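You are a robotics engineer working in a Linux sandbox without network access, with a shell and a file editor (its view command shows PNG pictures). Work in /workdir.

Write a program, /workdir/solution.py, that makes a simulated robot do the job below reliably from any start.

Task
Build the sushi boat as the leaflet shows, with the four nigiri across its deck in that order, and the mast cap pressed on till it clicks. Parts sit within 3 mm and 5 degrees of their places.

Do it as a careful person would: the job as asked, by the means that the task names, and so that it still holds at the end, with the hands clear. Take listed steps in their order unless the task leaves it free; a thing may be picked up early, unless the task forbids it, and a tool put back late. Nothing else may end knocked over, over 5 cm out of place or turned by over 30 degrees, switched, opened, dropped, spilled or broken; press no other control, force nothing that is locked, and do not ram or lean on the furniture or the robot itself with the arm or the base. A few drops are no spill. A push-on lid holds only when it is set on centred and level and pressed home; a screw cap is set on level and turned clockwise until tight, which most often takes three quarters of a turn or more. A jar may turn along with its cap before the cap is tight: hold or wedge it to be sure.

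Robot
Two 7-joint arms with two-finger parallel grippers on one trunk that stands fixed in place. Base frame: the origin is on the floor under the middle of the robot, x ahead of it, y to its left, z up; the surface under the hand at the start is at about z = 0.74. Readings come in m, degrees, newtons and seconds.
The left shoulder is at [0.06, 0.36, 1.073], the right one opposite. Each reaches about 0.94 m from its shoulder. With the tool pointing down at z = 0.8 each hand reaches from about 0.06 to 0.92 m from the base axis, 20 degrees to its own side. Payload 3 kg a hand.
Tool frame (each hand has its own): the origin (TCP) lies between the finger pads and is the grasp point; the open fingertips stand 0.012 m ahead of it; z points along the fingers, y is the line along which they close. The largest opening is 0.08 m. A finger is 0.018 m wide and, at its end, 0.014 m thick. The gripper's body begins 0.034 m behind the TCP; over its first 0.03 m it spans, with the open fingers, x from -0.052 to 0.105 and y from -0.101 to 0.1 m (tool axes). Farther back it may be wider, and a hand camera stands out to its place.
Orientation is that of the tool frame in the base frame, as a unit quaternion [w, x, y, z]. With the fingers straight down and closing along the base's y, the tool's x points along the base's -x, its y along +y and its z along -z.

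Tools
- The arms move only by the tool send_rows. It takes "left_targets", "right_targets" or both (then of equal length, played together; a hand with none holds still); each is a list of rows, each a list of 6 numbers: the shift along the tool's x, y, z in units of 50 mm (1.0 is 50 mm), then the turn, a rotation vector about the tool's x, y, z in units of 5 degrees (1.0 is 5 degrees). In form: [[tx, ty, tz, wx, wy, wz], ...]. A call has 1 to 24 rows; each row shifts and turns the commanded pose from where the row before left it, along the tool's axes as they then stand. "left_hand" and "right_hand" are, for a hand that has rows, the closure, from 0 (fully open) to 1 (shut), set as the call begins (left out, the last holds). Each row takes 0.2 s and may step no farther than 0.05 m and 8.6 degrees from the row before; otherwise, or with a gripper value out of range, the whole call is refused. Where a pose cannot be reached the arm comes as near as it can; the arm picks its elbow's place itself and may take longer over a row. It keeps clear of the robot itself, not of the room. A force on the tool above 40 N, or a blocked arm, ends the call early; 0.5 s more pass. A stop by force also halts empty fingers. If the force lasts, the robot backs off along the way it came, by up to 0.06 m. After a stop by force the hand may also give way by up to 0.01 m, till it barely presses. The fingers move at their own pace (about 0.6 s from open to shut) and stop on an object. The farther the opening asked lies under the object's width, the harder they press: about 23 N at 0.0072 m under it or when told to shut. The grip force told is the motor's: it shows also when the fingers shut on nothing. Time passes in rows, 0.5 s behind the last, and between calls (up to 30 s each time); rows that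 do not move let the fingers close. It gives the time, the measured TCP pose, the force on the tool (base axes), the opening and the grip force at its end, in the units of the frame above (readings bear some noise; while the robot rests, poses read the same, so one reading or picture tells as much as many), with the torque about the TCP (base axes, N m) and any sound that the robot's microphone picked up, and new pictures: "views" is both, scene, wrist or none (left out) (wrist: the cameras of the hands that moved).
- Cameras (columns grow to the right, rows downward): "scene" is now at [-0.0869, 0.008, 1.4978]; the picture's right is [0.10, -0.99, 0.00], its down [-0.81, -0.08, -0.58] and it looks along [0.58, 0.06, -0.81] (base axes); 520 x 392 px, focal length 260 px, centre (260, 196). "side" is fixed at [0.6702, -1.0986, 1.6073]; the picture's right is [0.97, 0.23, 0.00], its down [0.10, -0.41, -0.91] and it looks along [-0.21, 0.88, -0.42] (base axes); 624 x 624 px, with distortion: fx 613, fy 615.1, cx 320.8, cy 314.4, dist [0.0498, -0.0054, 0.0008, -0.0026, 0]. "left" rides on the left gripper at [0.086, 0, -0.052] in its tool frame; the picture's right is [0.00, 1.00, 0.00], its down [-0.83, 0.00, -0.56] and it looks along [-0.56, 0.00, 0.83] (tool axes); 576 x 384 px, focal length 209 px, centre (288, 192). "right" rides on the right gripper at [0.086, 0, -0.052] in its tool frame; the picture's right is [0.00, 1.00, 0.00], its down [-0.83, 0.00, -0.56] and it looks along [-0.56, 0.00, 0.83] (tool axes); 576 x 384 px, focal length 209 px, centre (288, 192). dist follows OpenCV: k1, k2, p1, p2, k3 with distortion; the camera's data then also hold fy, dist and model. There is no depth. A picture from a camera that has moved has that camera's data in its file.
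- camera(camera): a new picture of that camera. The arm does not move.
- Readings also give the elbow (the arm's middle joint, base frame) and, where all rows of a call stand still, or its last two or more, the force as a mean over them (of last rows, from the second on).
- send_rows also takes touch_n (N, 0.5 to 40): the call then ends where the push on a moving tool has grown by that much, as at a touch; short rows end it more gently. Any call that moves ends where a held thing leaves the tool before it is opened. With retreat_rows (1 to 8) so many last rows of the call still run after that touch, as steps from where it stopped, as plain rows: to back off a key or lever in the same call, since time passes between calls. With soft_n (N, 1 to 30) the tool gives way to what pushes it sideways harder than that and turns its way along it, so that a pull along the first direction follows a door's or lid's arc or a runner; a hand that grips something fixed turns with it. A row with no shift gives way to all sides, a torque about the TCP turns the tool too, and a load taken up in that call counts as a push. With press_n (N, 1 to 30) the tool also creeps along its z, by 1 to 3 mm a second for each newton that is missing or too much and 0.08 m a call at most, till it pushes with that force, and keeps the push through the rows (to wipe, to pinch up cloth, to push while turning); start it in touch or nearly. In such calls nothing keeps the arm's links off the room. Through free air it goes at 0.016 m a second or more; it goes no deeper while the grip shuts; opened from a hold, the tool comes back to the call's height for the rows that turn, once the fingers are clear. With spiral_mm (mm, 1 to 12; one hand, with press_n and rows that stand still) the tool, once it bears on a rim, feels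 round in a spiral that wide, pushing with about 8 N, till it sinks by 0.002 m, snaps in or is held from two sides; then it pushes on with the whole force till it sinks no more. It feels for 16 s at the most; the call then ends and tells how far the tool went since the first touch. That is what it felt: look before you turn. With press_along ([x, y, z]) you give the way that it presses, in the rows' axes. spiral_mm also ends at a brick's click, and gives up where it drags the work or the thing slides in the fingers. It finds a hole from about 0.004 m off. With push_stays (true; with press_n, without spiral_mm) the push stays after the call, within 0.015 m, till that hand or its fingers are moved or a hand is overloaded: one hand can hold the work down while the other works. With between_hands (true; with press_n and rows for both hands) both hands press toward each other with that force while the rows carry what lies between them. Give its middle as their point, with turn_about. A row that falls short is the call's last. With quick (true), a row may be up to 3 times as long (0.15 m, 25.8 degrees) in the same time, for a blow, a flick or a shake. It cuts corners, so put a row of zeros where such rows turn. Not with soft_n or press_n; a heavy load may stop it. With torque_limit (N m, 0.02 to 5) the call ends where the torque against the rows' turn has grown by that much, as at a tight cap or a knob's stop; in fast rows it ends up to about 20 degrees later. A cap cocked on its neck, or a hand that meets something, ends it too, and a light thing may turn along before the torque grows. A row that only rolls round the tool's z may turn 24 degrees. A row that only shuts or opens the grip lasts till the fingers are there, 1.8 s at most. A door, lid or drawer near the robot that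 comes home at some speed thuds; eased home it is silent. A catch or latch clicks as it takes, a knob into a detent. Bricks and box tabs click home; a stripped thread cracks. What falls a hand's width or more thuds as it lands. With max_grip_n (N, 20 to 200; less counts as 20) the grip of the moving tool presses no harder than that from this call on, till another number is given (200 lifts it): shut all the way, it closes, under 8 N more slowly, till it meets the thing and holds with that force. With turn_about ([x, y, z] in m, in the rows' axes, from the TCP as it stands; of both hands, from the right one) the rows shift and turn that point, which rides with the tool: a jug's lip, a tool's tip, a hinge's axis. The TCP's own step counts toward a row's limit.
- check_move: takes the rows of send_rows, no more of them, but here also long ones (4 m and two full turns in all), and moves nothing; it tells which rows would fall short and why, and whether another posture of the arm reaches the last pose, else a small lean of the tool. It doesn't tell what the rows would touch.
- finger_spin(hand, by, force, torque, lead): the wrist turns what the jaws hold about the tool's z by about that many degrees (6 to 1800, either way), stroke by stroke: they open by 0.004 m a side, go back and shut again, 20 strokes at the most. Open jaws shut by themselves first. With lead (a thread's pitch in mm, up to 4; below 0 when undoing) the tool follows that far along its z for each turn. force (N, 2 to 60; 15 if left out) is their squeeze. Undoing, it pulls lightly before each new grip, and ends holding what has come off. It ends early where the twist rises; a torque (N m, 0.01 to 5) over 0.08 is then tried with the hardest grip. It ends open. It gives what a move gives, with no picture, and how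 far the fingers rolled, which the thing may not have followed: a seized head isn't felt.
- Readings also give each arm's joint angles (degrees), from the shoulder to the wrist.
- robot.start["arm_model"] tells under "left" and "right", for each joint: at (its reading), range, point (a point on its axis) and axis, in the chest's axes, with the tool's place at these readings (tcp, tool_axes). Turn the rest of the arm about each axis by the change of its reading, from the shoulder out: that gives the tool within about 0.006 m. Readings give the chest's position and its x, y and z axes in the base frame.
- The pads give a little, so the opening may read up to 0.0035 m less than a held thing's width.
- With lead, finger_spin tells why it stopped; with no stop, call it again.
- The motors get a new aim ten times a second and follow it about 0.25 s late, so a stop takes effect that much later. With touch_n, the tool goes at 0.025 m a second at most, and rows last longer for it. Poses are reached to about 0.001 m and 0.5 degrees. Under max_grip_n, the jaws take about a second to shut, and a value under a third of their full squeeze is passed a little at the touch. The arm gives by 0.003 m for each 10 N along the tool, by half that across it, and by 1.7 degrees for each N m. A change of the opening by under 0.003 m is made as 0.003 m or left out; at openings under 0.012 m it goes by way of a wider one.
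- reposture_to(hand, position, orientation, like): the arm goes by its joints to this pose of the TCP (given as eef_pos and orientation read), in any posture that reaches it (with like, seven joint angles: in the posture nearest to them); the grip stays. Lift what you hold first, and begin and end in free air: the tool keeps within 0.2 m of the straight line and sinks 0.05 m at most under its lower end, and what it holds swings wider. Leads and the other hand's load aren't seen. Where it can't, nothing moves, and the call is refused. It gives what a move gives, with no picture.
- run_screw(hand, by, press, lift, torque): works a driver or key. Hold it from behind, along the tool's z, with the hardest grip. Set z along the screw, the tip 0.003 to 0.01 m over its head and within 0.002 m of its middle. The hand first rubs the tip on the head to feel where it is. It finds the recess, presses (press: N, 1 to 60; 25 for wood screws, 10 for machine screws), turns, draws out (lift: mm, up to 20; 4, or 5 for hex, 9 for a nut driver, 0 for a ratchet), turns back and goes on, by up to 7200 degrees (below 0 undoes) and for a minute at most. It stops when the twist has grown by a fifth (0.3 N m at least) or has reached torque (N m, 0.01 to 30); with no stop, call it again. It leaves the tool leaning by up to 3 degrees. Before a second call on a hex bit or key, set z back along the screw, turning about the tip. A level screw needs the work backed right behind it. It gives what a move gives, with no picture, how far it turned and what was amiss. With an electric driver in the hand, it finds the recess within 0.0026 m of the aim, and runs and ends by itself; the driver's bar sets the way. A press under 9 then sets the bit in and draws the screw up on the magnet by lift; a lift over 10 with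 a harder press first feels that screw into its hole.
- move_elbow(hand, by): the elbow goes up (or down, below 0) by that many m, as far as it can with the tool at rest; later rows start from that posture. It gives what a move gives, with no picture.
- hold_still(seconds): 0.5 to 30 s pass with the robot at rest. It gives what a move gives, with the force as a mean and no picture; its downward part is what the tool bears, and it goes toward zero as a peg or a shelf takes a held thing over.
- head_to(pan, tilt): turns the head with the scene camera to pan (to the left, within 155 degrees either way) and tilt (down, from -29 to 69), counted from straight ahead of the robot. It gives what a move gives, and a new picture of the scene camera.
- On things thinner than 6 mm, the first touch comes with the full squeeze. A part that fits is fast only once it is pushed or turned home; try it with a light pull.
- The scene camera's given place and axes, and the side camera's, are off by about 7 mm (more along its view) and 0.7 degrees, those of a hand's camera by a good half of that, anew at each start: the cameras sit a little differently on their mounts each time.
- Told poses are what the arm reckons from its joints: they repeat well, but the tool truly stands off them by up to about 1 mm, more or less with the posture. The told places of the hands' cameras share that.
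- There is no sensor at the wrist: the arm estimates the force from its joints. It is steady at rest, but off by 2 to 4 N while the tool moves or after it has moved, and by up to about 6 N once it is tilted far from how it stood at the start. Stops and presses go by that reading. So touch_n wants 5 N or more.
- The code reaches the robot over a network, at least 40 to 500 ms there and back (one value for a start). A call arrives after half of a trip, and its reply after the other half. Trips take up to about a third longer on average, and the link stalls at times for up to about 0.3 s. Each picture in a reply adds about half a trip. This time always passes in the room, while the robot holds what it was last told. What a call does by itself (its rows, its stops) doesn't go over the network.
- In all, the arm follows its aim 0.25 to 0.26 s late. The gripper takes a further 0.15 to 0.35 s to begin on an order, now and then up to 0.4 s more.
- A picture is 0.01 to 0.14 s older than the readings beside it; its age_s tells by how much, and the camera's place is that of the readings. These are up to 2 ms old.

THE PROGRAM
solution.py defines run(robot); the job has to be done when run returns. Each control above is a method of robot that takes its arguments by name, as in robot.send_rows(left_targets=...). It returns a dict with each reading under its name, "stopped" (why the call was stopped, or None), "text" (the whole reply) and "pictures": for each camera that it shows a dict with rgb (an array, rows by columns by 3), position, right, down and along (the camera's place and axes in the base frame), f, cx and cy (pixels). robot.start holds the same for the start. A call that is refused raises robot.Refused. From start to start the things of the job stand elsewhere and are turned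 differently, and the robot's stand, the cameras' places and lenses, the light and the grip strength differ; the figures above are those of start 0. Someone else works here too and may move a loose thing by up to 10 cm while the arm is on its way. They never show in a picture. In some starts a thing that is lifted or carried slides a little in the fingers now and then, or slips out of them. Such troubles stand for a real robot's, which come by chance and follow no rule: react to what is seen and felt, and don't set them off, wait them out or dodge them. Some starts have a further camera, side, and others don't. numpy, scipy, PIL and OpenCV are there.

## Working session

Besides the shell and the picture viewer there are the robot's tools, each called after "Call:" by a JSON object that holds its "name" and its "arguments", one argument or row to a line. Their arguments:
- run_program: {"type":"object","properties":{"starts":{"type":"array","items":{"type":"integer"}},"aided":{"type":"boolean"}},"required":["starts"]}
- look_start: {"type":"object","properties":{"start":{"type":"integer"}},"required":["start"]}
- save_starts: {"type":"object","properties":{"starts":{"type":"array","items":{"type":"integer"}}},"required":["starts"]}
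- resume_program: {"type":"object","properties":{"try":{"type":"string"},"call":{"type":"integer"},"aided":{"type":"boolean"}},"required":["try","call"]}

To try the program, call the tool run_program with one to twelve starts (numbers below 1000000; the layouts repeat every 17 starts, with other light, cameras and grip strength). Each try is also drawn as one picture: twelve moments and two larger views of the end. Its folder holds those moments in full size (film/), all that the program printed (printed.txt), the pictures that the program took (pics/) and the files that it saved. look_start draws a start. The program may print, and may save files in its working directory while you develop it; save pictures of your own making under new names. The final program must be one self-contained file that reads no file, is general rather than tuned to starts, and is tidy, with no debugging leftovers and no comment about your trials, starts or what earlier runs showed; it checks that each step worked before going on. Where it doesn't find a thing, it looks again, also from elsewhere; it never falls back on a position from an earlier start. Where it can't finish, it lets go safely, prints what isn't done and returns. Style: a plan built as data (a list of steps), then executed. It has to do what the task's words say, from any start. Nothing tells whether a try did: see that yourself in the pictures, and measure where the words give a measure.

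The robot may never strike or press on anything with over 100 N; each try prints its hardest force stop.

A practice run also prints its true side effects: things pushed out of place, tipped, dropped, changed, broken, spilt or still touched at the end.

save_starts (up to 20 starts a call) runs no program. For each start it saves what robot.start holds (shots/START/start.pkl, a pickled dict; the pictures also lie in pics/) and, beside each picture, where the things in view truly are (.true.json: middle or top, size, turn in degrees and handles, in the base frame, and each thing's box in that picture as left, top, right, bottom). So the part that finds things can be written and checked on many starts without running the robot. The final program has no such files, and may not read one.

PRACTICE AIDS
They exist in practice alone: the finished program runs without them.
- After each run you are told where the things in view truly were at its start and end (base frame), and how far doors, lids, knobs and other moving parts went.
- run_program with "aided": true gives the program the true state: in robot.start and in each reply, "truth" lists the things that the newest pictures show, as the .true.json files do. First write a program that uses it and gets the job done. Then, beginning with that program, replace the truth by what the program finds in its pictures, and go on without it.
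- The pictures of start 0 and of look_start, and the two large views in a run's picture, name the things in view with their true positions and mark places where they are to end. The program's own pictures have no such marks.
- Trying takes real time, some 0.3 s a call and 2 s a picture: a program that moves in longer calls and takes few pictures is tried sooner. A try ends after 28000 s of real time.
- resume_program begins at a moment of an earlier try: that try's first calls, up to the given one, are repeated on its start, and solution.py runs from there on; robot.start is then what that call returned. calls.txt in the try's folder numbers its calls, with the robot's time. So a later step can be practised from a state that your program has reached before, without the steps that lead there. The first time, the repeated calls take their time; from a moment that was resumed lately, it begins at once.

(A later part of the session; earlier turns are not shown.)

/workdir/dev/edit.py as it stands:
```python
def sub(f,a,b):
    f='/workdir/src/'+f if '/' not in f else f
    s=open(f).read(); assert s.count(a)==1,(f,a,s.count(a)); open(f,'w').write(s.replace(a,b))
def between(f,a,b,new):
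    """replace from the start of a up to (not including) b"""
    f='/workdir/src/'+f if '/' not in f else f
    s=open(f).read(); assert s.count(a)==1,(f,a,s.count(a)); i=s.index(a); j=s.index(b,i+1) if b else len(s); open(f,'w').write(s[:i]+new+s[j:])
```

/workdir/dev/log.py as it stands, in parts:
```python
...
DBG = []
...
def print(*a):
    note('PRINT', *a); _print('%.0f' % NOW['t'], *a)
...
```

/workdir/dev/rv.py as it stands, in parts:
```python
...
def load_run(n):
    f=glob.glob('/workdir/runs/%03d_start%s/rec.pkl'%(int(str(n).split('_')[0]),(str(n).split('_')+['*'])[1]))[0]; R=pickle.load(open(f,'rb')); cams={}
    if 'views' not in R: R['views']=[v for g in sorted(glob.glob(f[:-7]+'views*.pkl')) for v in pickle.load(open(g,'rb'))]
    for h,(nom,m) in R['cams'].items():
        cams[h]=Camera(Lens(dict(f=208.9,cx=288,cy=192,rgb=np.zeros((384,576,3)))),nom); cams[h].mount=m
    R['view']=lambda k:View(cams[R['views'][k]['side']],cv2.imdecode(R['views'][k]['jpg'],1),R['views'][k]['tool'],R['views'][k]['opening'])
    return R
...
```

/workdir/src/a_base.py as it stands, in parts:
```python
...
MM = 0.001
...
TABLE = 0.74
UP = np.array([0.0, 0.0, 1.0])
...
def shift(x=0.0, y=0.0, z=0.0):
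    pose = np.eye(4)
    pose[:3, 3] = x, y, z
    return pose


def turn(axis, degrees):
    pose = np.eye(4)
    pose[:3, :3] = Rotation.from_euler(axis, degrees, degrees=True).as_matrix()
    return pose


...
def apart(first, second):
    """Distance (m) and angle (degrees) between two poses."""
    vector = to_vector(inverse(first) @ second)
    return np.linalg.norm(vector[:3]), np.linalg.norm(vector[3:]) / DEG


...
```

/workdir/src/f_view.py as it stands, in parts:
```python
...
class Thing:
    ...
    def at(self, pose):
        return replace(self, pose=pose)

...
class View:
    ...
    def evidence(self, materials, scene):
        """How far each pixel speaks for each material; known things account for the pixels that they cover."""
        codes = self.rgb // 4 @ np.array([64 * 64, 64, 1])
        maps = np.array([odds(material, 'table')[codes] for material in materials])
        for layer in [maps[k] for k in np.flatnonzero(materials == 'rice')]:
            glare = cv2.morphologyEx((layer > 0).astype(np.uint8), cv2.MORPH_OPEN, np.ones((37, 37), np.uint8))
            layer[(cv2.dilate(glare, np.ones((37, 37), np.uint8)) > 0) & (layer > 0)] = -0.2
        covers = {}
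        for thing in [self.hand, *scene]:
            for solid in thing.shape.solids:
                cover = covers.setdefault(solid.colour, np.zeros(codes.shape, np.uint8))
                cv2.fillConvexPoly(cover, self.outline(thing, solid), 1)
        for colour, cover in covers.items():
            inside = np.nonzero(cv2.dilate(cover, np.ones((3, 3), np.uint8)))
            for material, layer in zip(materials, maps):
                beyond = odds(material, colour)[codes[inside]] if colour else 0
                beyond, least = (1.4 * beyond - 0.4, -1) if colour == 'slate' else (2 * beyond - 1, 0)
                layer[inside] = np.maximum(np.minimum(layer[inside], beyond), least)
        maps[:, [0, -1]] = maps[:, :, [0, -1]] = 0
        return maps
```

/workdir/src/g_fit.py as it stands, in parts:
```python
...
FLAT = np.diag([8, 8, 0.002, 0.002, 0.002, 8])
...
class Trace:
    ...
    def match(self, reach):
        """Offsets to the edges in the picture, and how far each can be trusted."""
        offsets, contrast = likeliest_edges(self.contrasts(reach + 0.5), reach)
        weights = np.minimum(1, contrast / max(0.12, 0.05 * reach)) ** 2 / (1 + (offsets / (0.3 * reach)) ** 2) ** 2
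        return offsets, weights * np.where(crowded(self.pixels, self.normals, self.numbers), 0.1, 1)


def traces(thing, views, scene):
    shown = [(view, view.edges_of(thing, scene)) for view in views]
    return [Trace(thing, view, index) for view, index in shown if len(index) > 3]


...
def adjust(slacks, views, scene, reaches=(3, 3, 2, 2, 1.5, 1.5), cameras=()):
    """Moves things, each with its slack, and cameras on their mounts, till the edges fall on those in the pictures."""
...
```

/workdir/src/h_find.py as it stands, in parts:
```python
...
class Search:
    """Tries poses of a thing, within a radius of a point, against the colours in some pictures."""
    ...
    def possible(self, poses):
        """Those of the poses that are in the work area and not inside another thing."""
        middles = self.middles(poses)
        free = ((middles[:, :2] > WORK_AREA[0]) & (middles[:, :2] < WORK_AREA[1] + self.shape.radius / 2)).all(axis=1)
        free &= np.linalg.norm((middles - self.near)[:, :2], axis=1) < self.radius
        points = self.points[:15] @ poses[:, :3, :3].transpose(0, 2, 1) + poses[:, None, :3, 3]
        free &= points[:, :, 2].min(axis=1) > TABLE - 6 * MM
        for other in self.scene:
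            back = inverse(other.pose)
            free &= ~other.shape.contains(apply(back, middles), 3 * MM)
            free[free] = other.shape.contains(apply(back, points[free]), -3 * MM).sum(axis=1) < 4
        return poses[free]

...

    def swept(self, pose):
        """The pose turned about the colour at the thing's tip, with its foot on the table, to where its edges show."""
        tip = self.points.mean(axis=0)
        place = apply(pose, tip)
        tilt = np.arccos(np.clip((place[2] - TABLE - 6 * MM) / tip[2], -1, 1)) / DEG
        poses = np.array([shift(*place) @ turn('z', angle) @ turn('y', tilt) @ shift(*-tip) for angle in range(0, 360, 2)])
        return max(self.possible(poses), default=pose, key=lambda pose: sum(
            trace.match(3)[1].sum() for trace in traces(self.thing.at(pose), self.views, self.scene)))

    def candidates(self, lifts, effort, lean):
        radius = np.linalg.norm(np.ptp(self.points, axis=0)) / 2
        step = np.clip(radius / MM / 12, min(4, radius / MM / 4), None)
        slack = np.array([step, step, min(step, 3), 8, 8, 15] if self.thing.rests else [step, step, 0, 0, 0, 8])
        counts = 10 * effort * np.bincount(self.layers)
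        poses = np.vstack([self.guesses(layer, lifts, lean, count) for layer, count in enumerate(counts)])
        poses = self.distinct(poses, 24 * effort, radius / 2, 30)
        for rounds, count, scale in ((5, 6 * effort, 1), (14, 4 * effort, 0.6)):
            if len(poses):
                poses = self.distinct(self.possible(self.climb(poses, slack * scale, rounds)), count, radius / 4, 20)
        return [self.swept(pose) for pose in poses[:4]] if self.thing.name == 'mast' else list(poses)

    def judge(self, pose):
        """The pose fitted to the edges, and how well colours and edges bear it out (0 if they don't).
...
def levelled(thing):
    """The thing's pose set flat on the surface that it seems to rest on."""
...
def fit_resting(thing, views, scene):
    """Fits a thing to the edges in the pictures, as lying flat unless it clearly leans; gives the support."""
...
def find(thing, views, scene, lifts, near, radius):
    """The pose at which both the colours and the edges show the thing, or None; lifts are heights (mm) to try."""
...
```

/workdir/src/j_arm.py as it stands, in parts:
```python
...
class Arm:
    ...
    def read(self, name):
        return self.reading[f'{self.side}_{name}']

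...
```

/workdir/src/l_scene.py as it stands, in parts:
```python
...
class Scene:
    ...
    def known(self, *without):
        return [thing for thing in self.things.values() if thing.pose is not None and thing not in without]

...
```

Call:
{"name": "run_program", "arguments": {
  "starts": [68,100,101,102,103,104,105,106,107,108,109,110],
  "aided": true
}}

```text
start 68: the program ran to its end; ended at 68 s after 39 calls; force stops 0; side effects: none; picture: runs/041_start68/film.png
truly, at the start (base frame, m): boat hull middle [0.5, 0.017, 0.782], turned -89.0 degrees; bamboo deck middle [0.332, -0.029, 0.754], turned 92.0 degrees; boat cabin middle [0.508, 0.307, 0.763], turned -22.0 degrees; cabin roof middle [0.614, 0.463, 0.756], turned -170.0 degrees; boat railing middle [0.362, -0.233, 0.752], turned 115.0 degrees; boat railing middle [0.353, -0.342, 0.752], turned -180.0 degrees; boat mast middle [0.475, -0.335, 0.834], turned -90.0 degrees; boat sail middle [0.56, -0.297, 0.809], turned -90.0 degrees; tuna nigiri middle [0.271, 0.404, 0.753], turned -174.0 degrees; omelette nigiri middle [0.36, 0.448, 0.759], turned -171.0 degrees; prawn nigiri middle [0.584, 0.318, 0.753], turned -128.0 degrees; mackerel nigiri middle [0.528, 0.384, 0.753], turned -113.0 degrees; mast cap middle [0.613, -0.232, 0.749], turned 76.0 degrees; sushi slate middle [0.354, 0.309, 0.746], turned -90.0 degrees; sushi boat leaflet middle [0.786, 0.045, 0.873], turned -100.0 degrees
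truly, at the end (base frame, m): boat hull middle [0.5, 0.017, 0.782], turned -89.0 degrees; bamboo deck middle [0.332, -0.029, 0.754], turned 92.0 degrees; boat cabin middle [0.508, 0.307, 0.763], turned -22.0 degrees; cabin roof middle [0.614, 0.463, 0.756], turned -170.0 degrees; boat railing middle [0.362, -0.233, 0.752], turned 115.0 degrees; boat railing middle [0.353, -0.342, 0.752], turned -180.0 degrees; boat mast middle [0.475, -0.335, 0.834], turned -90.0 degrees; boat sail middle [0.56, -0.297, 0.809], turned -90.0 degrees; tuna nigiri middle [0.271, 0.404, 0.753], turned -174.0 degrees; omelette nigiri middle [0.36, 0.448, 0.759], turned -171.0 degrees; prawn nigiri middle [0.584, 0.318, 0.753], turned -128.0 degrees; mackerel nigiri middle [0.528, 0.384, 0.753], turned -113.0 degrees; mast cap middle [0.613, -0.232, 0.749], turned 76.0 degrees; sushi slate middle [0.354, 0.309, 0.746], turned -90.0 degrees; sushi boat leaflet middle [0.786, 0.045, 0.873], turned -100.0 degrees
cpu 1 s, 14 pictures

start 100: the program ran to its end; ended at 69 s after 40 calls; force stops 0; side effects: none; picture: runs/041_start100/film.png
truly, at the start (base frame, m): boat hull middle [0.618, -0.05, 0.782], turned -86.0 degrees; bamboo deck middle [0.443, 0.008, 0.754], turned -78.0 degrees; boat cabin middle [0.582, 0.47, 0.763], turned 164.0 degrees; cabin roof middle [0.68, 0.405, 0.756], turned 6.0 degrees; boat railing middle [0.401, -0.282, 0.752], turned -76.0 degrees; boat railing middle [0.476, -0.291, 0.752], turned -101.0 degrees; boat mast middle [0.575, -0.385, 0.834], turned -90.0 degrees; boat sail middle [0.66, -0.347, 0.809], turned -90.0 degrees; tuna nigiri middle [0.557, 0.231, 0.753], turned -87.0 degrees; omelette nigiri middle [0.428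, 0.392, 0.753], turned 126.0 degrees; prawn nigiri middle [0.379, 0.298, 0.753], turned -143.0 degrees; mackerel nigiri middle [0.422, 0.167, 0.765], turned 70.0 degrees; mast cap middle [0.667, -0.458, 0.749], turned -3.0 degrees; sushi slate middle [0.46, 0.25, 0.746], turned -90.0 degrees; sushi boat leaflet middle [0.861, -0.1, 0.873], turned -81.0 degrees
truly, at the end (base frame, m): boat hull middle [0.618, -0.05, 0.782], turned -86.0 degrees; bamboo deck middle [0.443, 0.008, 0.754], turned -78.0 degrees; boat cabin middle [0.582, 0.47, 0.763], turned 164.0 degrees; cabin roof middle [0.68, 0.405, 0.756], turned 6.0 degrees; boat railing middle [0.401, -0.282, 0.752], turned -76.0 degrees; boat railing middle [0.476, -0.291, 0.752], turned -101.0 degrees; boat mast middle [0.575, -0.385, 0.834], turned -90.0 degrees; boat sail middle [0.66, -0.347, 0.809], turned -90.0 degrees; tuna nigiri middle [0.557, 0.231, 0.753], turned -87.0 degrees; omelette nigiri middle [0.428, 0.392, 0.753], turned 126.0 degrees; prawn nigiri middle [0.379, 0.298, 0.753], turned -143.0 degrees; mackerel nigiri middle [0.422, 0.167, 0.765], turned 70.0 degrees; mast cap middle [0.667, -0.458, 0.749], turned -3.0 degrees; sushi boat leaflet middle [0.861, -0.1, 0.873], turned -81.0 degrees; sushi slate middle [0.46, 0.25, 0.746], turned -90.0 degrees
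cpu 1 s, 14 pictures

start 101: the program ran to its end; ended at 68 s after 39 calls; force stops 0; side effects: none; picture: runs/041_start101/film.png
truly, at the start (base frame, m): boat hull middle [0.66, 0.058, 0.782], turned -91.0 degrees; bamboo deck middle [0.507, 0.054, 0.754], turned -93.0 degrees; boat cabin middle [0.645, 0.353, 0.763], turned -103.0 degrees; cabin roof middle [0.656, 0.501, 0.756], turned 88.0 degrees; boat railing middle [0.78, -0.374, 0.752], turned -145.0 degrees; boat railing middle [0.455, -0.21, 0.752], turned 108.0 degrees; boat mast middle [0.625, -0.285, 0.834], turned -90.0 degrees; boat sail middle [0.71, -0.247, 0.809], turned -90.0 degrees; tuna nigiri middle [0.523, 0.423, 0.765], turned 35.0 degrees; omelette nigiri middle [0.781, 0.236, 0.753], turned 4.0 degrees; prawn nigiri middle [0.433, 0.315, 0.753], turned -14.0 degrees; mackerel nigiri middle [0.732, 0.394, 0.753], turned 81.0 degrees; mast cap middle [0.55, -0.321, 0.749], turned -48.0 degrees; sushi slate middle [0.516, 0.405, 0.746], turned -91.0 degrees
truly, at the end (base frame, m): boat hull middle [0.66, 0.058, 0.782], turned -91.0 degrees; bamboo deck middle [0.507, 0.054, 0.754], turned -93.0 degrees; boat cabin middle [0.645, 0.353, 0.763], turned -103.0 degrees; cabin roof middle [0.656, 0.501, 0.756], turned 88.0 degrees; boat railing middle [0.78, -0.374, 0.752], turned -145.0 degrees; boat railing middle [0.455, -0.21, 0.752], turned 108.0 degrees; boat mast middle [0.625, -0.285, 0.834], turned -90.0 degrees; boat sail middle [0.71, -0.247, 0.809], turned -90.0 degrees; tuna nigiri middle [0.523, 0.423, 0.765], turned 35.0 degrees; omelette nigiri middle [0.781, 0.236, 0.753], turned 4.0 degrees; prawn nigiri middle [0.433, 0.315, 0.753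], turned -14.0 degrees; mackerel nigiri middle [0.732, 0.394, 0.753], turned 81.0 degrees; mast cap middle [0.55, -0.321, 0.749], turned -48.0 degrees; sushi slate middle [0.516, 0.405, 0.746], turned -91.0 degrees
cpu 1 s, 14 pictures

start 102: the program ran to its end; ended at 70 s after 39 calls; force stops 0; side effects: none; picture: runs/041_start102/film.png
truly, at the start (base frame, m): boat hull middle [0.5, 0.017, 0.782], turned -89.0 degrees; bamboo deck middle [0.332, -0.029, 0.754], turned 92.0 degrees; boat cabin middle [0.508, 0.307, 0.763], turned -22.0 degrees; cabin roof middle [0.614, 0.463, 0.756], turned -170.0 degrees; boat railing middle [0.362, -0.233, 0.752], turned 115.0 degrees; boat railing middle [0.353, -0.342, 0.752], turned -180.0 degrees; boat mast middle [0.475, -0.335, 0.834], turned -90.0 degrees; boat sail middle [0.56, -0.297, 0.809], turned -90.0 degrees; tuna nigiri middle [0.271, 0.404, 0.753], turned -174.0 degrees; omelette nigiri middle [0.36, 0.448, 0.759], turned -171.0 degrees; prawn nigiri middle [0.584, 0.318, 0.753], turned -128.0 degrees; mackerel nigiri middle [0.528, 0.384, 0.753], turned -113.0 degrees; mast cap middle [0.613, -0.232, 0.749], turned 76.0 degrees; sushi slate middle [0.354, 0.309, 0.746], turned -90.0 degrees; sushi boat leaflet middle [0.786, 0.045, 0.873], turned -100.0 degrees
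truly, at the end (base frame, m): boat hull middle [0.5, 0.017, 0.782], turned -89.0 degrees; bamboo deck middle [0.332, -0.029, 0.754], turned 92.0 degrees; boat cabin middle [0.508, 0.307, 0.763], turned -22.0 degrees; cabin roof middle [0.614, 0.463, 0.756], turned -170.0 degrees; boat railing middle [0.362, -0.233, 0.752], turned 115.0 degrees; boat railing middle [0.353, -0.342, 0.752], turned -180.0 degrees; boat mast middle [0.475, -0.335, 0.834], turned -90.0 degrees; boat sail middle [0.56, -0.297, 0.809], turned -90.0 degrees; tuna nigiri middle [0.271, 0.404, 0.753], turned -174.0 degrees; omelette nigiri middle [0.36, 0.448, 0.759], turned -171.0 degrees; prawn nigiri middle [0.584, 0.318, 0.753], turned -128.0 degrees; mackerel nigiri middle [0.528, 0.384, 0.753], turned -113.0 degrees; mast cap middle [0.613, -0.232, 0.749], turned 76.0 degrees; sushi slate middle [0.354, 0.309, 0.746], turned -90.0 degrees; sushi boat leaflet middle [0.786, 0.045, 0.873], turned -100.0 degrees
cpu 1 s, 14 pictures

start 103: the program ran to its end; ended at 71 s after 40 calls; force stops 0; side effects: none; picture: runs/041_start103/film.png
truly, at the start (base frame, m): boat hull middle [0.557, 0.006, 0.782], turned -89.0 degrees; bamboo deck middle [0.379, -0.004, 0.754], turned -87.0 degrees; boat cabin middle [0.543, 0.298, 0.763], turned -140.0 degrees; cabin roof middle [0.445, 0.477, 0.756], turned 3.0 degrees; boat railing middle [0.487, -0.403, 0.752], turned -176.0 degrees; boat railing middle [0.395, -0.258, 0.752], turned -84.0 degrees; boat mast middle [0.525, -0.335, 0.834], turned -90.0 degrees; boat sail middle [0.61, -0.297, 0.809], turned -90.0 degrees; tuna nigiri middle [0.513, 0.484, 0.753], turned -160.0 degrees; omelette nigiri middle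 [0.371, 0.304, 0.765], turned 102.0 degrees; prawn nigiri middle [0.339, 0.441, 0.753], turned -103.0 degrees; mackerel nigiri middle [0.648, 0.378, 0.753], turned 49.0 degrees; mast cap middle [0.67, -0.373, 0.749], turned -160.0 degrees; sushi slate middle [0.413, 0.283, 0.746], turned -89.0 degrees; sushi boat leaflet middle [0.838, 0.042, 0.873], turned -91.0 degrees
truly, at the end (base frame, m): boat hull middle [0.557, 0.006, 0.782], turned -89.0 degrees; bamboo deck middle [0.379, -0.004, 0.754], turned -87.0 degrees; boat cabin middle [0.543, 0.298, 0.763], turned -140.0 degrees; cabin roof middle [0.445, 0.477, 0.756], turned 3.0 degrees; boat railing middle [0.487, -0.403, 0.752], turned -176.0 degrees; boat railing middle [0.395, -0.258, 0.752], turned -84.0 degrees; boat mast middle [0.525, -0.335, 0.834], turned -90.0 degrees; boat sail middle [0.61, -0.297, 0.809], turned -90.0 degrees; tuna nigiri middle [0.513, 0.484, 0.753], turned -160.0 degrees; omelette nigiri middle [0.371, 0.304, 0.765], turned 102.0 degrees; prawn nigiri middle [0.339, 0.441, 0.753], turned -103.0 degrees; mackerel nigiri middle [0.648, 0.378, 0.753], turned 49.0 degrees; mast cap middle [0.67, -0.373, 0.749], turned -160.0 degrees; sushi slate middle [0.413, 0.283, 0.746], turned -89.0 degrees; sushi boat leaflet middle [0.838, 0.042, 0.873], turned -91.0 degrees
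cpu 1 s, 14 pictures

start 104: the program ran to its end; ended at 65 s after 40 calls; force stops 0; side effects: none; picture: runs/041_start104/film.png
truly, at the start (base frame, m): boat hull middle [0.605, 0.024, 0.782], turned -90.0 degrees; bamboo deck middle [0.458, -0.065, 0.754], turned -90.0 degrees; boat cabin middle [0.571, 0.301, 0.763], turned 154.0 degrees; cabin roof middle [0.597, 0.471, 0.756], turned 114.0 degrees; boat railing middle [0.376, -0.298, 0.752], turned 92.0 degrees; boat railing middle [0.482, -0.296, 0.752], turned 82.0 degrees; boat mast middle [0.575, -0.335, 0.834], turned -90.0 degrees; boat sail middle [0.66, -0.297, 0.809], turned -90.0 degrees; tuna nigiri middle [0.641, 0.39, 0.753], turned 1.0 degrees; omelette nigiri middle [0.393, 0.44, 0.753], turned -70.0 degrees; prawn nigiri middle [0.393, 0.254, 0.753], turned 176.0 degrees; mackerel nigiri middle [0.664, 0.3, 0.753], turned -16.0 degrees; mast cap middle [0.765, -0.254, 0.749], turned 61.0 degrees; sushi slate middle [0.46, 0.3, 0.746], turned -90.0 degrees; sushi boat leaflet middle [0.897, 0.031, 0.873], turned -95.0 degrees
truly, at the end (base frame, m): boat hull middle [0.605, 0.024, 0.782], turned -90.0 degrees; bamboo deck middle [0.458, -0.065, 0.754], turned -90.0 degrees; boat cabin middle [0.571, 0.301, 0.763], turned 154.0 degrees; cabin roof middle [0.597, 0.471, 0.756], turned 114.0 degrees; boat railing middle [0.376, -0.298, 0.752], turned 92.0 degrees; boat railing middle [0.482, -0.296, 0.752], turned 82.0 degrees; boat mast middle [0.575, -0.335, 0.834], turned -90.0 degrees; boat sail middle [0.66, -0.297, 0.809], turned -90.0 degrees; tuna nigiri middle [0.641, 0.39, 0.753], turned 1.0 degrees; omelette nigiri middle [0.393, 0.44, 0.753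], turned -70.0 degrees; prawn nigiri middle [0.393, 0.254, 0.753], turned 176.0 degrees; mackerel nigiri middle [0.664, 0.3, 0.753], turned -16.0 degrees; mast cap middle [0.765, -0.254, 0.749], turned 61.0 degrees; sushi slate middle [0.46, 0.3, 0.746], turned -90.0 degrees
cpu 1 s, 14 pictures

start 105: the program ran to its end; ended at 69 s after 39 calls; force stops 0; side effects: none; picture: runs/041_start105/film.png
truly, at the start (base frame, m): boat hull middle [0.573, 0.102, 0.782], turned -87.0 degrees; bamboo deck middle [0.415, 0.094, 0.754], turned -93.0 degrees; boat cabin middle [0.535, 0.434, 0.763], turned 68.0 degrees; cabin roof middle [0.566, 0.584, 0.756], turned 101.0 degrees; boat railing middle [0.334, -0.179, 0.752], turned -95.0 degrees; boat railing middle [0.443, -0.124, 0.752], turned -102.0 degrees; boat mast middle [0.525, -0.235, 0.834], turned -90.0 degrees; boat sail middle [0.61, -0.197, 0.809], turned -90.0 degrees; tuna nigiri middle [0.416, 0.559, 0.753], turned -83.0 degrees; omelette nigiri middle [0.639, 0.437, 0.753], turned -18.0 degrees; prawn nigiri middle [0.376, 0.362, 0.765], turned -20.0 degrees; mackerel nigiri middle [0.64, 0.512, 0.753], turned 120.0 degrees; mast cap middle [0.705, -0.161, 0.749], turned 54.0 degrees; sushi slate middle [0.388, 0.406, 0.746], turned -94.0 degrees
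truly, at the end (base frame, m): boat hull middle [0.573, 0.102, 0.782], turned -87.0 degrees; bamboo deck middle [0.415, 0.094, 0.754], turned -93.0 degrees; boat cabin middle [0.535, 0.434, 0.763], turned 68.0 degrees; cabin roof middle [0.566, 0.584, 0.756], turned 101.0 degrees; boat railing middle [0.334, -0.179, 0.752], turned -95.0 degrees; boat railing middle [0.443, -0.124, 0.752], turned -102.0 degrees; boat mast middle [0.525, -0.235, 0.834], turned -90.0 degrees; boat sail middle [0.61, -0.197, 0.809], turned -90.0 degrees; tuna nigiri middle [0.416, 0.559, 0.753], turned -83.0 degrees; omelette nigiri middle [0.639, 0.437, 0.753], turned -18.0 degrees; prawn nigiri middle [0.376, 0.362, 0.765], turned -20.0 degrees; mackerel nigiri middle [0.64, 0.512, 0.753], turned 120.0 degrees; mast cap middle [0.705, -0.161, 0.749], turned 54.0 degrees; sushi slate middle [0.388, 0.406, 0.746], turned -94.0 degrees
cpu 1 s, 14 pictures

start 106: the program ran to its end; ended at 74 s after 39 calls; force stops 0; side effects: none; picture: runs/041_start106/film.png
truly, at the start (base frame, m): boat hull middle [0.636, 0.089, 0.782], turned -93.0 degrees; bamboo deck middle [0.434, 0.07, 0.754], turned -83.0 degrees; boat cabin middle [0.557, 0.577, 0.763], turned -139.0 degrees; cabin roof middle [0.601, 0.37, 0.756], turned -103.0 degrees; boat railing middle [0.5, -0.167, 0.752], turned 100.0 degrees; boat railing middle [0.44, -0.234, 0.752], turned 96.0 degrees; boat mast middle [0.575, -0.285, 0.834], turned -90.0 degrees; boat sail middle [0.66, -0.247, 0.809], turned -90.0 degrees; tuna nigiri middle [0.677, 0.496, 0.753], turned -172.0 degrees; omelette nigiri middle [0.706, 0.379, 0.753], turned 63.0 degrees; prawn nigiri middle [0.465, 0.206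, 0.753], turned -100.0 degrees; mackerel nigiri middle [0.458, 0.335, 0.765], turned -6.0 degrees; mast cap middle [0.459, -0.407, 0.749], turned -180.0 degrees; sushi slate middle [0.462, 0.351, 0.746], turned -85.0 degrees
truly, at the end (base frame, m): boat hull middle [0.636, 0.089, 0.782], turned -93.0 degrees; bamboo deck middle [0.434, 0.07, 0.754], turned -83.0 degrees; boat cabin middle [0.557, 0.577, 0.763], turned -139.0 degrees; cabin roof middle [0.601, 0.37, 0.756], turned -103.0 degrees; boat railing middle [0.5, -0.167, 0.752], turned 100.0 degrees; boat railing middle [0.44, -0.234, 0.752], turned 96.0 degrees; boat mast middle [0.575, -0.285, 0.834], turned -90.0 degrees; boat sail middle [0.66, -0.247, 0.809], turned -90.0 degrees; tuna nigiri middle [0.677, 0.496, 0.753], turned -172.0 degrees; omelette nigiri middle [0.706, 0.379, 0.753], turned 63.0 degrees; prawn nigiri middle [0.465, 0.206, 0.753], turned -100.0 degrees; mackerel nigiri middle [0.458, 0.335, 0.765], turned -6.0 degrees; mast cap middle [0.459, -0.407, 0.749], turned -180.0 degrees; sushi slate middle [0.462, 0.351, 0.746], turned -85.0 degrees
cpu 1 s, 14 pictures

start 107: the program ran to its end; ended at 76 s after 40 calls; force stops 0; side effects: none; picture: runs/041_start107/film.png
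truly, at the start (base frame, m): boat hull middle [0.624, -0.015, 0.782], turned -84.0 degrees; bamboo deck middle [0.442, -0.02, 0.754], turned -90.0 degrees; boat cabin middle [0.476, 0.426, 0.763], turned -113.0 degrees; cabin roof middle [0.627, 0.317, 0.756], turned 95.0 degrees; boat railing middle [0.413, -0.302, 0.752], turned -54.0 degrees; boat railing middle [0.371, -0.083, 0.752], turned 87.0 degrees; boat mast middle [0.575, -0.385, 0.834], turned -90.0 degrees; boat sail middle [0.66, -0.347, 0.809], turned -90.0 degrees; tuna nigiri middle [0.58, 0.253, 0.753], turned -91.0 degrees; omelette nigiri middle [0.457, 0.269, 0.765], turned -176.0 degrees; mackerel nigiri middle [0.667, 0.401, 0.753], turned 179.0 degrees; mast cap middle [0.505, -0.399, 0.749], turned 41.0 degrees; sushi slate middle [0.434, 0.227, 0.746], turned -93.0 degrees
truly, at the end (base frame, m): boat hull middle [0.624, -0.015, 0.782], turned -84.0 degrees; bamboo deck middle [0.442, -0.02, 0.754], turned -90.0 degrees; boat cabin middle [0.476, 0.426, 0.763], turned -113.0 degrees; cabin roof middle [0.627, 0.317, 0.756], turned 95.0 degrees; boat railing middle [0.413, -0.302, 0.752], turned -54.0 degrees; boat railing middle [0.371, -0.083, 0.752], turned 87.0 degrees; boat mast middle [0.575, -0.385, 0.834], turned -90.0 degrees; boat sail middle [0.66, -0.347, 0.809], turned -90.0 degrees; tuna nigiri middle [0.58, 0.253, 0.753], turned -91.0 degrees; omelette nigiri middle [0.457, 0.269, 0.765], turned -176.0 degrees; prawn nigiri middle [0.362, 0.227, 0.753], turned -10.0 degrees; mackerel nigiri middle [0.667, 0.401, 0.753], turned 179.0 degrees; mast cap middle [0.505, -0.399, 0.749], turned 41.0 degrees; sushi boat leaflet middle [0.874, -0.032, 0.873], turned -94.0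 degrees; sushi slate middle [0.434, 0.227, 0.746], turned -93.0 degrees
cpu 1 s, 14 pictures

start 108: the program ran to its end; ended at 75 s after 40 calls; force stops 0; side effects: none; picture: runs/041_start108/film.png
truly, at the start (base frame, m): boat hull middle [0.607, -0.034, 0.782], turned -93.0 degrees; bamboo deck middle [0.446, -0.011, 0.754], turned -86.0 degrees; boat cabin middle [0.687, 0.36, 0.763], turned 136.0 degrees; cabin roof middle [0.604, 0.269, 0.756], turned -74.0 degrees; boat railing middle [0.407, -0.296, 0.752], turned -105.0 degrees; boat railing middle [0.477, -0.305, 0.752], turned -78.0 degrees; boat mast middle [0.575, -0.385, 0.834], turned -90.0 degrees; boat sail middle [0.66, -0.347, 0.809], turned -90.0 degrees; omelette nigiri middle [0.434, 0.371, 0.763], turned 161.0 degrees; mackerel nigiri middle [0.614, 0.44, 0.753], turned 94.0 degrees; mast cap middle [0.729, -0.105, 0.749], turned -156.0 degrees; sushi slate middle [0.445, 0.248, 0.746], turned -82.0 degrees
truly, at the end (base frame, m): boat hull middle [0.607, -0.034, 0.782], turned -93.0 degrees; bamboo deck middle [0.446, -0.011, 0.754], turned -86.0 degrees; boat cabin middle [0.687, 0.36, 0.763], turned 136.0 degrees; cabin roof middle [0.604, 0.269, 0.756], turned -74.0 degrees; boat railing middle [0.407, -0.296, 0.752], turned -105.0 degrees; boat railing middle [0.477, -0.305, 0.752], turned -78.0 degrees; boat mast middle [0.575, -0.385, 0.834], turned -90.0 degrees; boat sail middle [0.66, -0.347, 0.809], turned -90.0 degrees; tuna nigiri middle [0.395, 0.165, 0.76], turned 102.0 degrees; omelette nigiri middle [0.434, 0.371, 0.763], turned 161.0 degrees; prawn nigiri middle [0.381, 0.273, 0.753], turned 6.0 degrees; mackerel nigiri middle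 [0.614, 0.44, 0.753], turned 94.0 degrees; mast cap middle [0.729, -0.105, 0.749], turned -156.0 degrees; sushi slate middle [0.445, 0.248, 0.746], turned -82.0 degrees
cpu 1 s, 14 pictures

start 109: the program ran to its end; ended at 65 s after 39 calls; force stops 0; side effects: none; picture: runs/041_start109/film.png
truly, at the start (base frame, m): boat hull middle [0.592, 0.037, 0.782], turned -95.0 degrees; bamboo deck middle [0.394, 0.028, 0.754], turned -89.0 degrees; boat cabin middle [0.712, 0.322, 0.763], turned 161.0 degrees; cabin roof middle [0.554, 0.405, 0.756], turned -81.0 degrees; boat railing middle [0.388, -0.2, 0.752], turned 94.0 degrees; boat railing middle [0.528, -0.424, 0.752], turned -133.0 degrees; boat mast middle [0.525, -0.335, 0.834], turned -90.0 degrees; boat sail middle [0.61, -0.297, 0.809], turned -90.0 degrees; tuna nigiri middle [0.579, 0.495, 0.753], turned -65.0 degrees; omelette nigiri middle [0.395, 0.384, 0.765], turned -79.0 degrees; prawn nigiri middle [0.401, 0.464, 0.753], turned 57.0 degrees; mackerel nigiri middle [0.356, 0.234, 0.753], turned -150.0 degrees; mast cap middle [0.57, -0.225, 0.749], turned 80.0 degrees; sushi slate middle [0.412, 0.299, 0.746], turned -79.0 degrees; sushi boat leaflet middle [0.848, 0.056, 0.873], turned -92.0 degrees
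truly, at the end (base frame, m): boat hull middle [0.592, 0.037, 0.782], turned -95.0 degrees; bamboo deck middle [0.394, 0.028, 0.754], turned -89.0 degrees; boat cabin middle [0.712, 0.322, 0.763], turned 161.0 degrees; cabin roof middle [0.554, 0.405, 0.756], turned -81.0 degrees; boat railing middle [0.388, -0.2, 0.752], turned 94.0 degrees; boat railing middle [0.528, -0.424, 0.752], turned -133.0 degrees; boat mast middle [0.525, -0.335, 0.834], turned -90.0 degrees; boat sail middle [0.61, -0.297, 0.809], turned -90.0 degrees; tuna nigiri middle [0.579, 0.495, 0.753], turned -65.0 degrees; omelette nigiri middle [0.395, 0.384, 0.765], turned -79.0 degrees; prawn nigiri middle [0.401, 0.464, 0.753], turned 57.0 degrees; mackerel nigiri middle [0.356, 0.234, 0.753], turned -150.0 degrees; mast cap middle [0.57, -0.225, 0.749], turned 80.0 degrees; sushi slate middle [0.412, 0.299, 0.746], turned -79.0 degrees; sushi boat leaflet middle [0.848, 0.056, 0.873], turned -92.0 degrees
cpu 1 s, 14 pictures

start 110: the program ran to its end; ended at 65 s after 39 calls; force stops 0; side effects: none; picture: runs/041_start110/film.png
truly, at the start (base frame, m): boat hull middle [0.625, 0.108, 0.782], turned 87.0 degrees; bamboo deck middle [0.453, 0.06, 0.754], turned -93.0 degrees; boat cabin middle [0.714, 0.416, 0.763], turned 43.0 degrees; cabin roof middle [0.583, 0.539, 0.756], turned -123.0 degrees; boat railing middle [0.376, 0.067, 0.752], turned 91.0 degrees; boat railing middle [0.535, -0.331, 0.752], turned -177.0 degrees; boat mast middle [0.575, -0.235, 0.834], turned -90.0 degrees; boat sail middle [0.66, -0.197, 0.809], turned -90.0 degrees; tuna nigiri middle [0.55, 0.453, 0.753], turned 22.0 degrees; omelette nigiri middle [0.48, 0.55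, 0.765], turned 66.0 degrees; prawn nigiri middle [0.359, 0.364, 0.754], turned 132.0 degrees; mackerel nigiri middle [0.392, 0.486, 0.76], turned -124.0 degrees; mast cap middle [0.447, -0.143, 0.749], turned 44.0 degrees; sushi slate middle [0.446, 0.441, 0.746], turned -100.0 degrees
truly, at the end (base frame, m): boat hull middle [0.625, 0.108, 0.782], turned 87.0 degrees; bamboo deck middle [0.453, 0.06, 0.754], turned -93.0 degrees; boat cabin middle [0.714, 0.416, 0.763], turned 43.0 degrees; cabin roof middle [0.583, 0.539, 0.756], turned -123.0 degrees; boat railing middle [0.376, 0.067, 0.752], turned 91.0 degrees; boat railing middle [0.535, -0.331, 0.752], turned -177.0 degrees; boat mast middle [0.575, -0.235, 0.834], turned -90.0 degrees; boat sail middle [0.66, -0.197, 0.809], turned -90.0 degrees; tuna nigiri middle [0.55, 0.453, 0.753], turned 22.0 degrees; omelette nigiri middle [0.48, 0.55, 0.765], turned 66.0 degrees; prawn nigiri middle [0.359, 0.364, 0.754], turned 132.0 degrees; mackerel nigiri middle [0.392, 0.486, 0.76], turned -124.0 degrees; mast cap middle [0.447, -0.143, 0.749], turned 44.0 degrees; sushi slate middle [0.446, 0.441, 0.746], turned -100.0 degrees
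cpu 1 s, 14 pictures
```

```bash
cd /workdir; export OMP_NUM_THREADS=1 OPENBLAS_NUM_THREADS=1; cat > dev/q17.py <<'E'
exec(open('/workdir/dev/rv.py').read().split("if __name__")[0])
R=load_run(sys.argv[1]); V=[R['view'](k) for k in R['rec'][0]['views']]; S=Scene(); S.things=K
S['hull'].pose=find(S['hull'],V,[],(0,12),UP,np.inf); S['hull'].pose=levelled(S['hull'])
adjust({S['hull']:FLAT},V,S.known(),(14,12,12,10,10,8,8,6,6,4,4,3,3,2),list({v.camera:0 for v in V}))
t=[t for v in R['views'] for t in v['truth'] or [] if 'leaf' in t['name']][0]; L=S['leaflet']; P=shift(*t['centre'][:2],TABLE)@turn('z',t['yaw'])
s=Search(L,V,S.known()); DBG.clear(); s.judge(P); print('true',DBG[0][2]/DBG[0][3],DBG[0][3:], apart(DBG[0][1],P))
for e in (2,6):
    DBG.clear(); c=s.candidates((0,12),e,0); [s.judge(p) for p in c]
    print(e,['%.0f/%.0f r%.2f s%.2f'%(apart(d[1],P)[0]*1000,apart(d[1],P)[1],d[2]/d[3],d[4]) for d in DBG][:8])
print(len(s.points), s.normals.round(1)[:50:5])
E
python3 dev/q17.py 41_68; grep -n "probes" -B2 -A8 src/b_shape.py | sed -n 1,40p
```

```text
true 0.31345336770344834 (np.float64(3.0724775590089477), np.float64(0.7539131813008664)) (np.float64(0.0021190795372503022), np.float64(0.40192976598959357))
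2 ['63/0 r0.38 s0.39', '151/37 r0.51 s0.27', '297/22 r0.69 s0.29', '118/43 r0.37 s0.35', '225/16 r0.43 s0.34', '183/90 r0.51 s0.47', '133/32 r0.33 s0.30', '273/109 r0.46 s0.22']
6 ['62/0 r0.39 s0.40', '305/19 r0.68 s0.29', '125/34 r0.45 s0.32', '206/55 r0.49 s0.27', '238/42 r0.59 s0.35', '168/90 r0.52 s0.37', '187/25 r0.28 s0.20', '178/82 r0.54 s0.28']
240 [[-0.   0.7  0.7]
 [ 0.  -0.8  0.6]
 [ 0.  -0.8  0.6]
 [ 0.  -0.8  0.6]
 [-0.  -0.7 -0.7]
 [ 0.  -0.8  0.6]
 [ 0.  -0.8  0.6]
 [ 0.  -0.8  0.6]
 [ 0.  -0.8  0.6]
 [ 0.  -0.8  0.6]]
140-
141-    @cached_property
142:    def probes(self):
143-        """Indices of a few hundred points of the skin whose colours stand out from the table."""
144-        index = np.flatnonzero(~np.isin(self.skin.colours, ['', 'walnut', 'cloth']))
145-        return np.random.default_rng(0).permutation(index)[:240]
146-
147-    def depth(self, points):
148-        """How far points are outside the shape (a lower bound), negative inside."""
149-        batches = np.array_split(points.reshape(-1, 3), points.size // 12000 + 1)
150-        heights = (batch @ self.planes[:, :3].T + self.planes[:, 3] for batch in batches)
```

```bash
cd /workdir; export OMP_NUM_THREADS=1 OPENBLAS_NUM_THREADS=1; python3 - <<'E'
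exec(open('dev/edit.py').read())
sub('h_find.py',"""        return max(self.possible(poses), default=pose, key=lambda pose: sum(
            trace.match(3)[1].sum() for trace in traces(self.thing.at(pose), self.views, self.scene)))
""","""        return max(self.possible(poses), key=self.edge_matches, default=pose)

    def slid(self, pose):
        \"\"\"The pose fitted to the edges, and slid along the thing's length to where most of them show.\"\"\"
        trial = self.thing.at(pose)
        fit_resting(trial, self.views, self.scene)
        return max((trial.pose @ shift(x * MM) for x in range(-140, 141, 5)), key=self.edge_matches)
""")
sub('h_find.py',"""    def swept(self, pose):""","""    def edge_matches(self, pose):
        return sum(trace.match(3)[1].sum() for trace in traces(self.thing.at(pose), self.views, self.scene))

    def swept(self, pose):""")
sub('h_find.py',"""        return [self.swept(pose) for pose in poses[:4]] if self.thing.name == 'mast' else list(poses)
""","""        by_edges = {'mast': self.swept, 'leaflet': self.slid}.get(self.thing.name)
        return [by_edges(pose) for pose in poses[:2 + effort // 2]] if by_edges else list(poses)
""")
sub('h_find.py',"""        free &= points[:, :, 2].min(axis=1) > TABLE - 6 * MM
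""","""        free &= points[:, :, 2].min(axis=1) > TABLE - 6 * MM
        if self.thing.name == 'leaflet':
            free &= poses[:, 0, 1] > 0.7
""")
sub('h_find.py',"""are in the work area and not inside another thing.""","""are in the work area and not inside another thing; a leaflet faces the robot.""")
sub('h_find.py',"poses[:2 + effort // 2]","poses[:4]")
E
time python3 dev/q17.py 41_68 | head -3
cat > dev/all9.sh <<'E'
export OMP_NUM_THREADS=1 OPENBLAS_NUM_THREADS=1; (python dev/t9.py 41_68 41_100 41_101 41_102 41_103 41_104 37_64 > /tmp/a.txt &  python dev/t9.py 41_105 41_106 41_107 41_108 41_109 41_110 37_57 > /tmp/b.txt; wait); cat /tmp/a.txt /tmp/b.txt | cut -c1-250
E
timeout 500 bash dev/all9.sh
```

```text
true 0.31345336770344834 (np.float64(3.0724775590089477), np.float64(0.7539131813008664)) (np.float64(0.0021190795372503022), np.float64(0.40192976598959357))
2 ['27/8 r0.30 s0.41', '157/23 r0.38 s0.34', '111/46 r0.35 s0.34', '128/35 r0.45 s0.32']
6 ['95/11 r0.44 s0.31', '86/4 r0.30 s0.36', '165/45 r0.46 s0.28', '158/22 r0.38 s0.33']
41_68 !!cannot find the leaflet 46s
41_100 50s
41_101 (sail 0.40/0.52) 45s
41_102 44s
41_103 (hull 0.94/0.41) (sail 0.42/0.56) 47s
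41_104 (hull 0.91/0.43) 43s
37_64 (omelette 0.38/0.65) (sail 0.44/0.52) 54s
41_105 54s
41_106 53s
41_107 60s
41_108 48s
41_109 (other railing 0.38/0.70) (sail 0.39/0.56) 50s
41_110 43s
37_57 49s
real	0m21.221s
user	0m19.909s
sys	0m0.473s
```

```bash
cd /workdir; export OMP_NUM_THREADS=1 OPENBLAS_NUM_THREADS=1; cat > dev/q15.py <<'E'
exec(open('/workdir/dev/rv.py').read().split("if __name__")[0])
R=load_run(sys.argv[1]); V=[R['view'](k) for k in R['rec'][0]['views']]
ims=[]
for v in [V[k] for k in (4,5,6,7,10,11)]:
    m=v.evidence(np.array(['paper']),[])[0]
    g=cv2.cvtColor(v.rgb,cv2.COLOR_RGB2GRAY).astype(np.float32)
    bh=cv2.morphologyEx(cv2.GaussianBlur(g,(0,0),.7),cv2.MORPH_BLACKHAT,np.ones((7,7),np.uint8))/(cv2.blur(g,(15,15))+20)
    tx=np.clip(cv2.blur((bh>0.08).astype(np.float32),(31,31))*4,0,1)*2-1
    im=np.hstack([v.rgb[::-1,::-1,::-1]]+[cv2.applyColorMap(((x[::-1,::-1]+1)*127).astype(np.uint8),cv2.COLORMAP_JET) for x in (m,tx)])
    ims.append(cv2.resize(im,None,fx=.42,fy=.42,interpolation=cv2.INTER_AREA))
cv2.imwrite('/workdir/v/d.png',np.vstack([np.hstack(ims[i:i+2]) for i in range(0,len(ims),2)]))
E
python3 dev/q15.py 41_68
```

```text
(no output)
```

View /workdir/v/d.png

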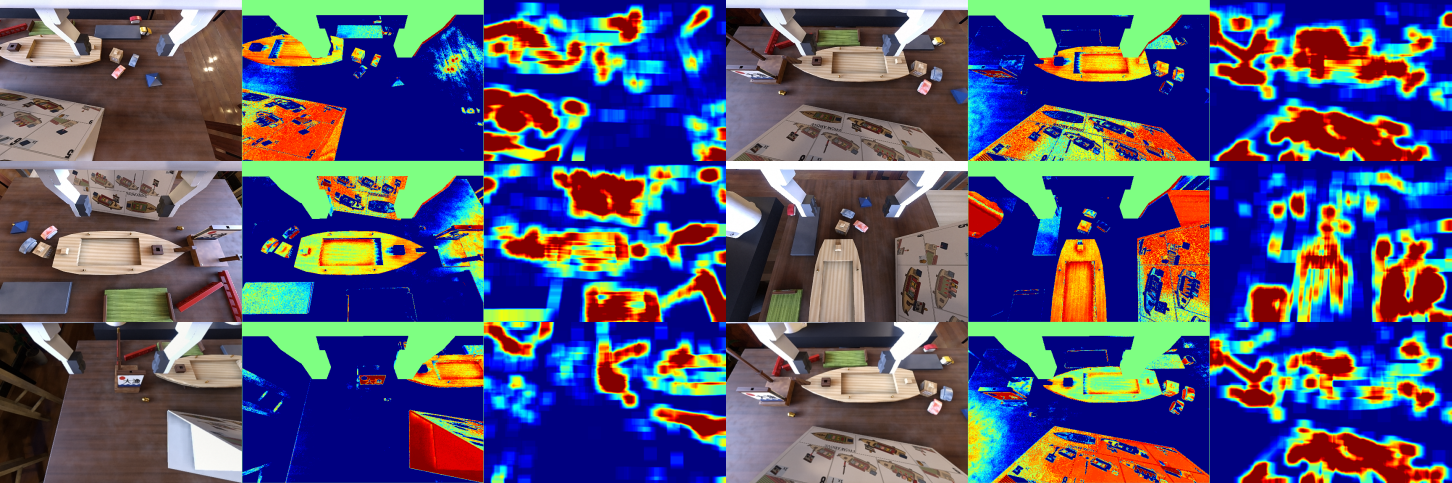

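```bash
cd /workdir; export OMP_NUM_THREADS=1 OPENBLAS_NUM_THREADS=1; python3 - <<'E'
exec(open('dev/edit.py').read())
sub('f_view.py',"""        covers = {}
""","""        for printed in [maps[k] for k in np.flatnonzero(materials == 'paper')]:
            printed[:] = cv2.morphologyEx(cv2.blur(printed, (5, 5)), cv2.MORPH_CLOSE, np.ones((35, 35), np.uint8))
        covers = {}
""")
s=open('dev/q17.py').read().replace("(0,12),e,0","[0],e,0").replace("print(len(s.points), s.normals.round(1)[:50:5])","")
open('dev/q17.py','w').write(s)
E
(python3 dev/q17.py 41_68 & python3 dev/q17.py 37_64; wait) | sed 's/np.float64//g'; python3 dev/q17.py 41_102 | sed 's/np.float64//g'
```

```text
true 0.7641775622765851 ((2.947377608351359), (0.7447211912460682)) ((0.0026108330230758354), (0.27903265449276693))
2 ['2/0 r0.77 s0.74', '82/26 r0.78 s0.32', '769/44 rnan s0.00']
6 ['2/0 r0.76 s0.72', '34/10 r0.82 s0.46', '185/2 r0.69 s0.30', '185/2 r-0.09 s0.19']
true 0.6455042848467966 ((3.0724775590089477), (0.7539131813008664)) ((0.0021190795372503022), (0.40192976598959357))
2 ['2/0 r0.64 s0.76', '82/22 r0.69 s0.37', '206/14 r0.12 s0.28']
6 ['2/0 r0.64 s0.76', '112/25 r0.68 s0.38', '168/18 r0.75 s0.28', '191/2 r0.01 s0.28']
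true 0.9131565098221337 ((3.0676029526226736), (0.787854125552373)) ((0.0017741750153022352), (0.4454878842064799))
2 ['2/0 r0.91 s0.79']
6 ['2/0 r0.91 s0.79', '115/27 r0.93 s0.38', '61/59 r0.55 s0.25', '143/30 r0.93 s0.37']/workdir/dev/q17.py:9: RuntimeWarning: invalid value encountered in scalar divide
  print(e,['%.0f/%.0f r%.2f s%.2f'%(apart(d[1],P)[0]*1000,apart(d[1],P)[1],d[2]/d[3],d[4]) for d in DBG][:8])
```

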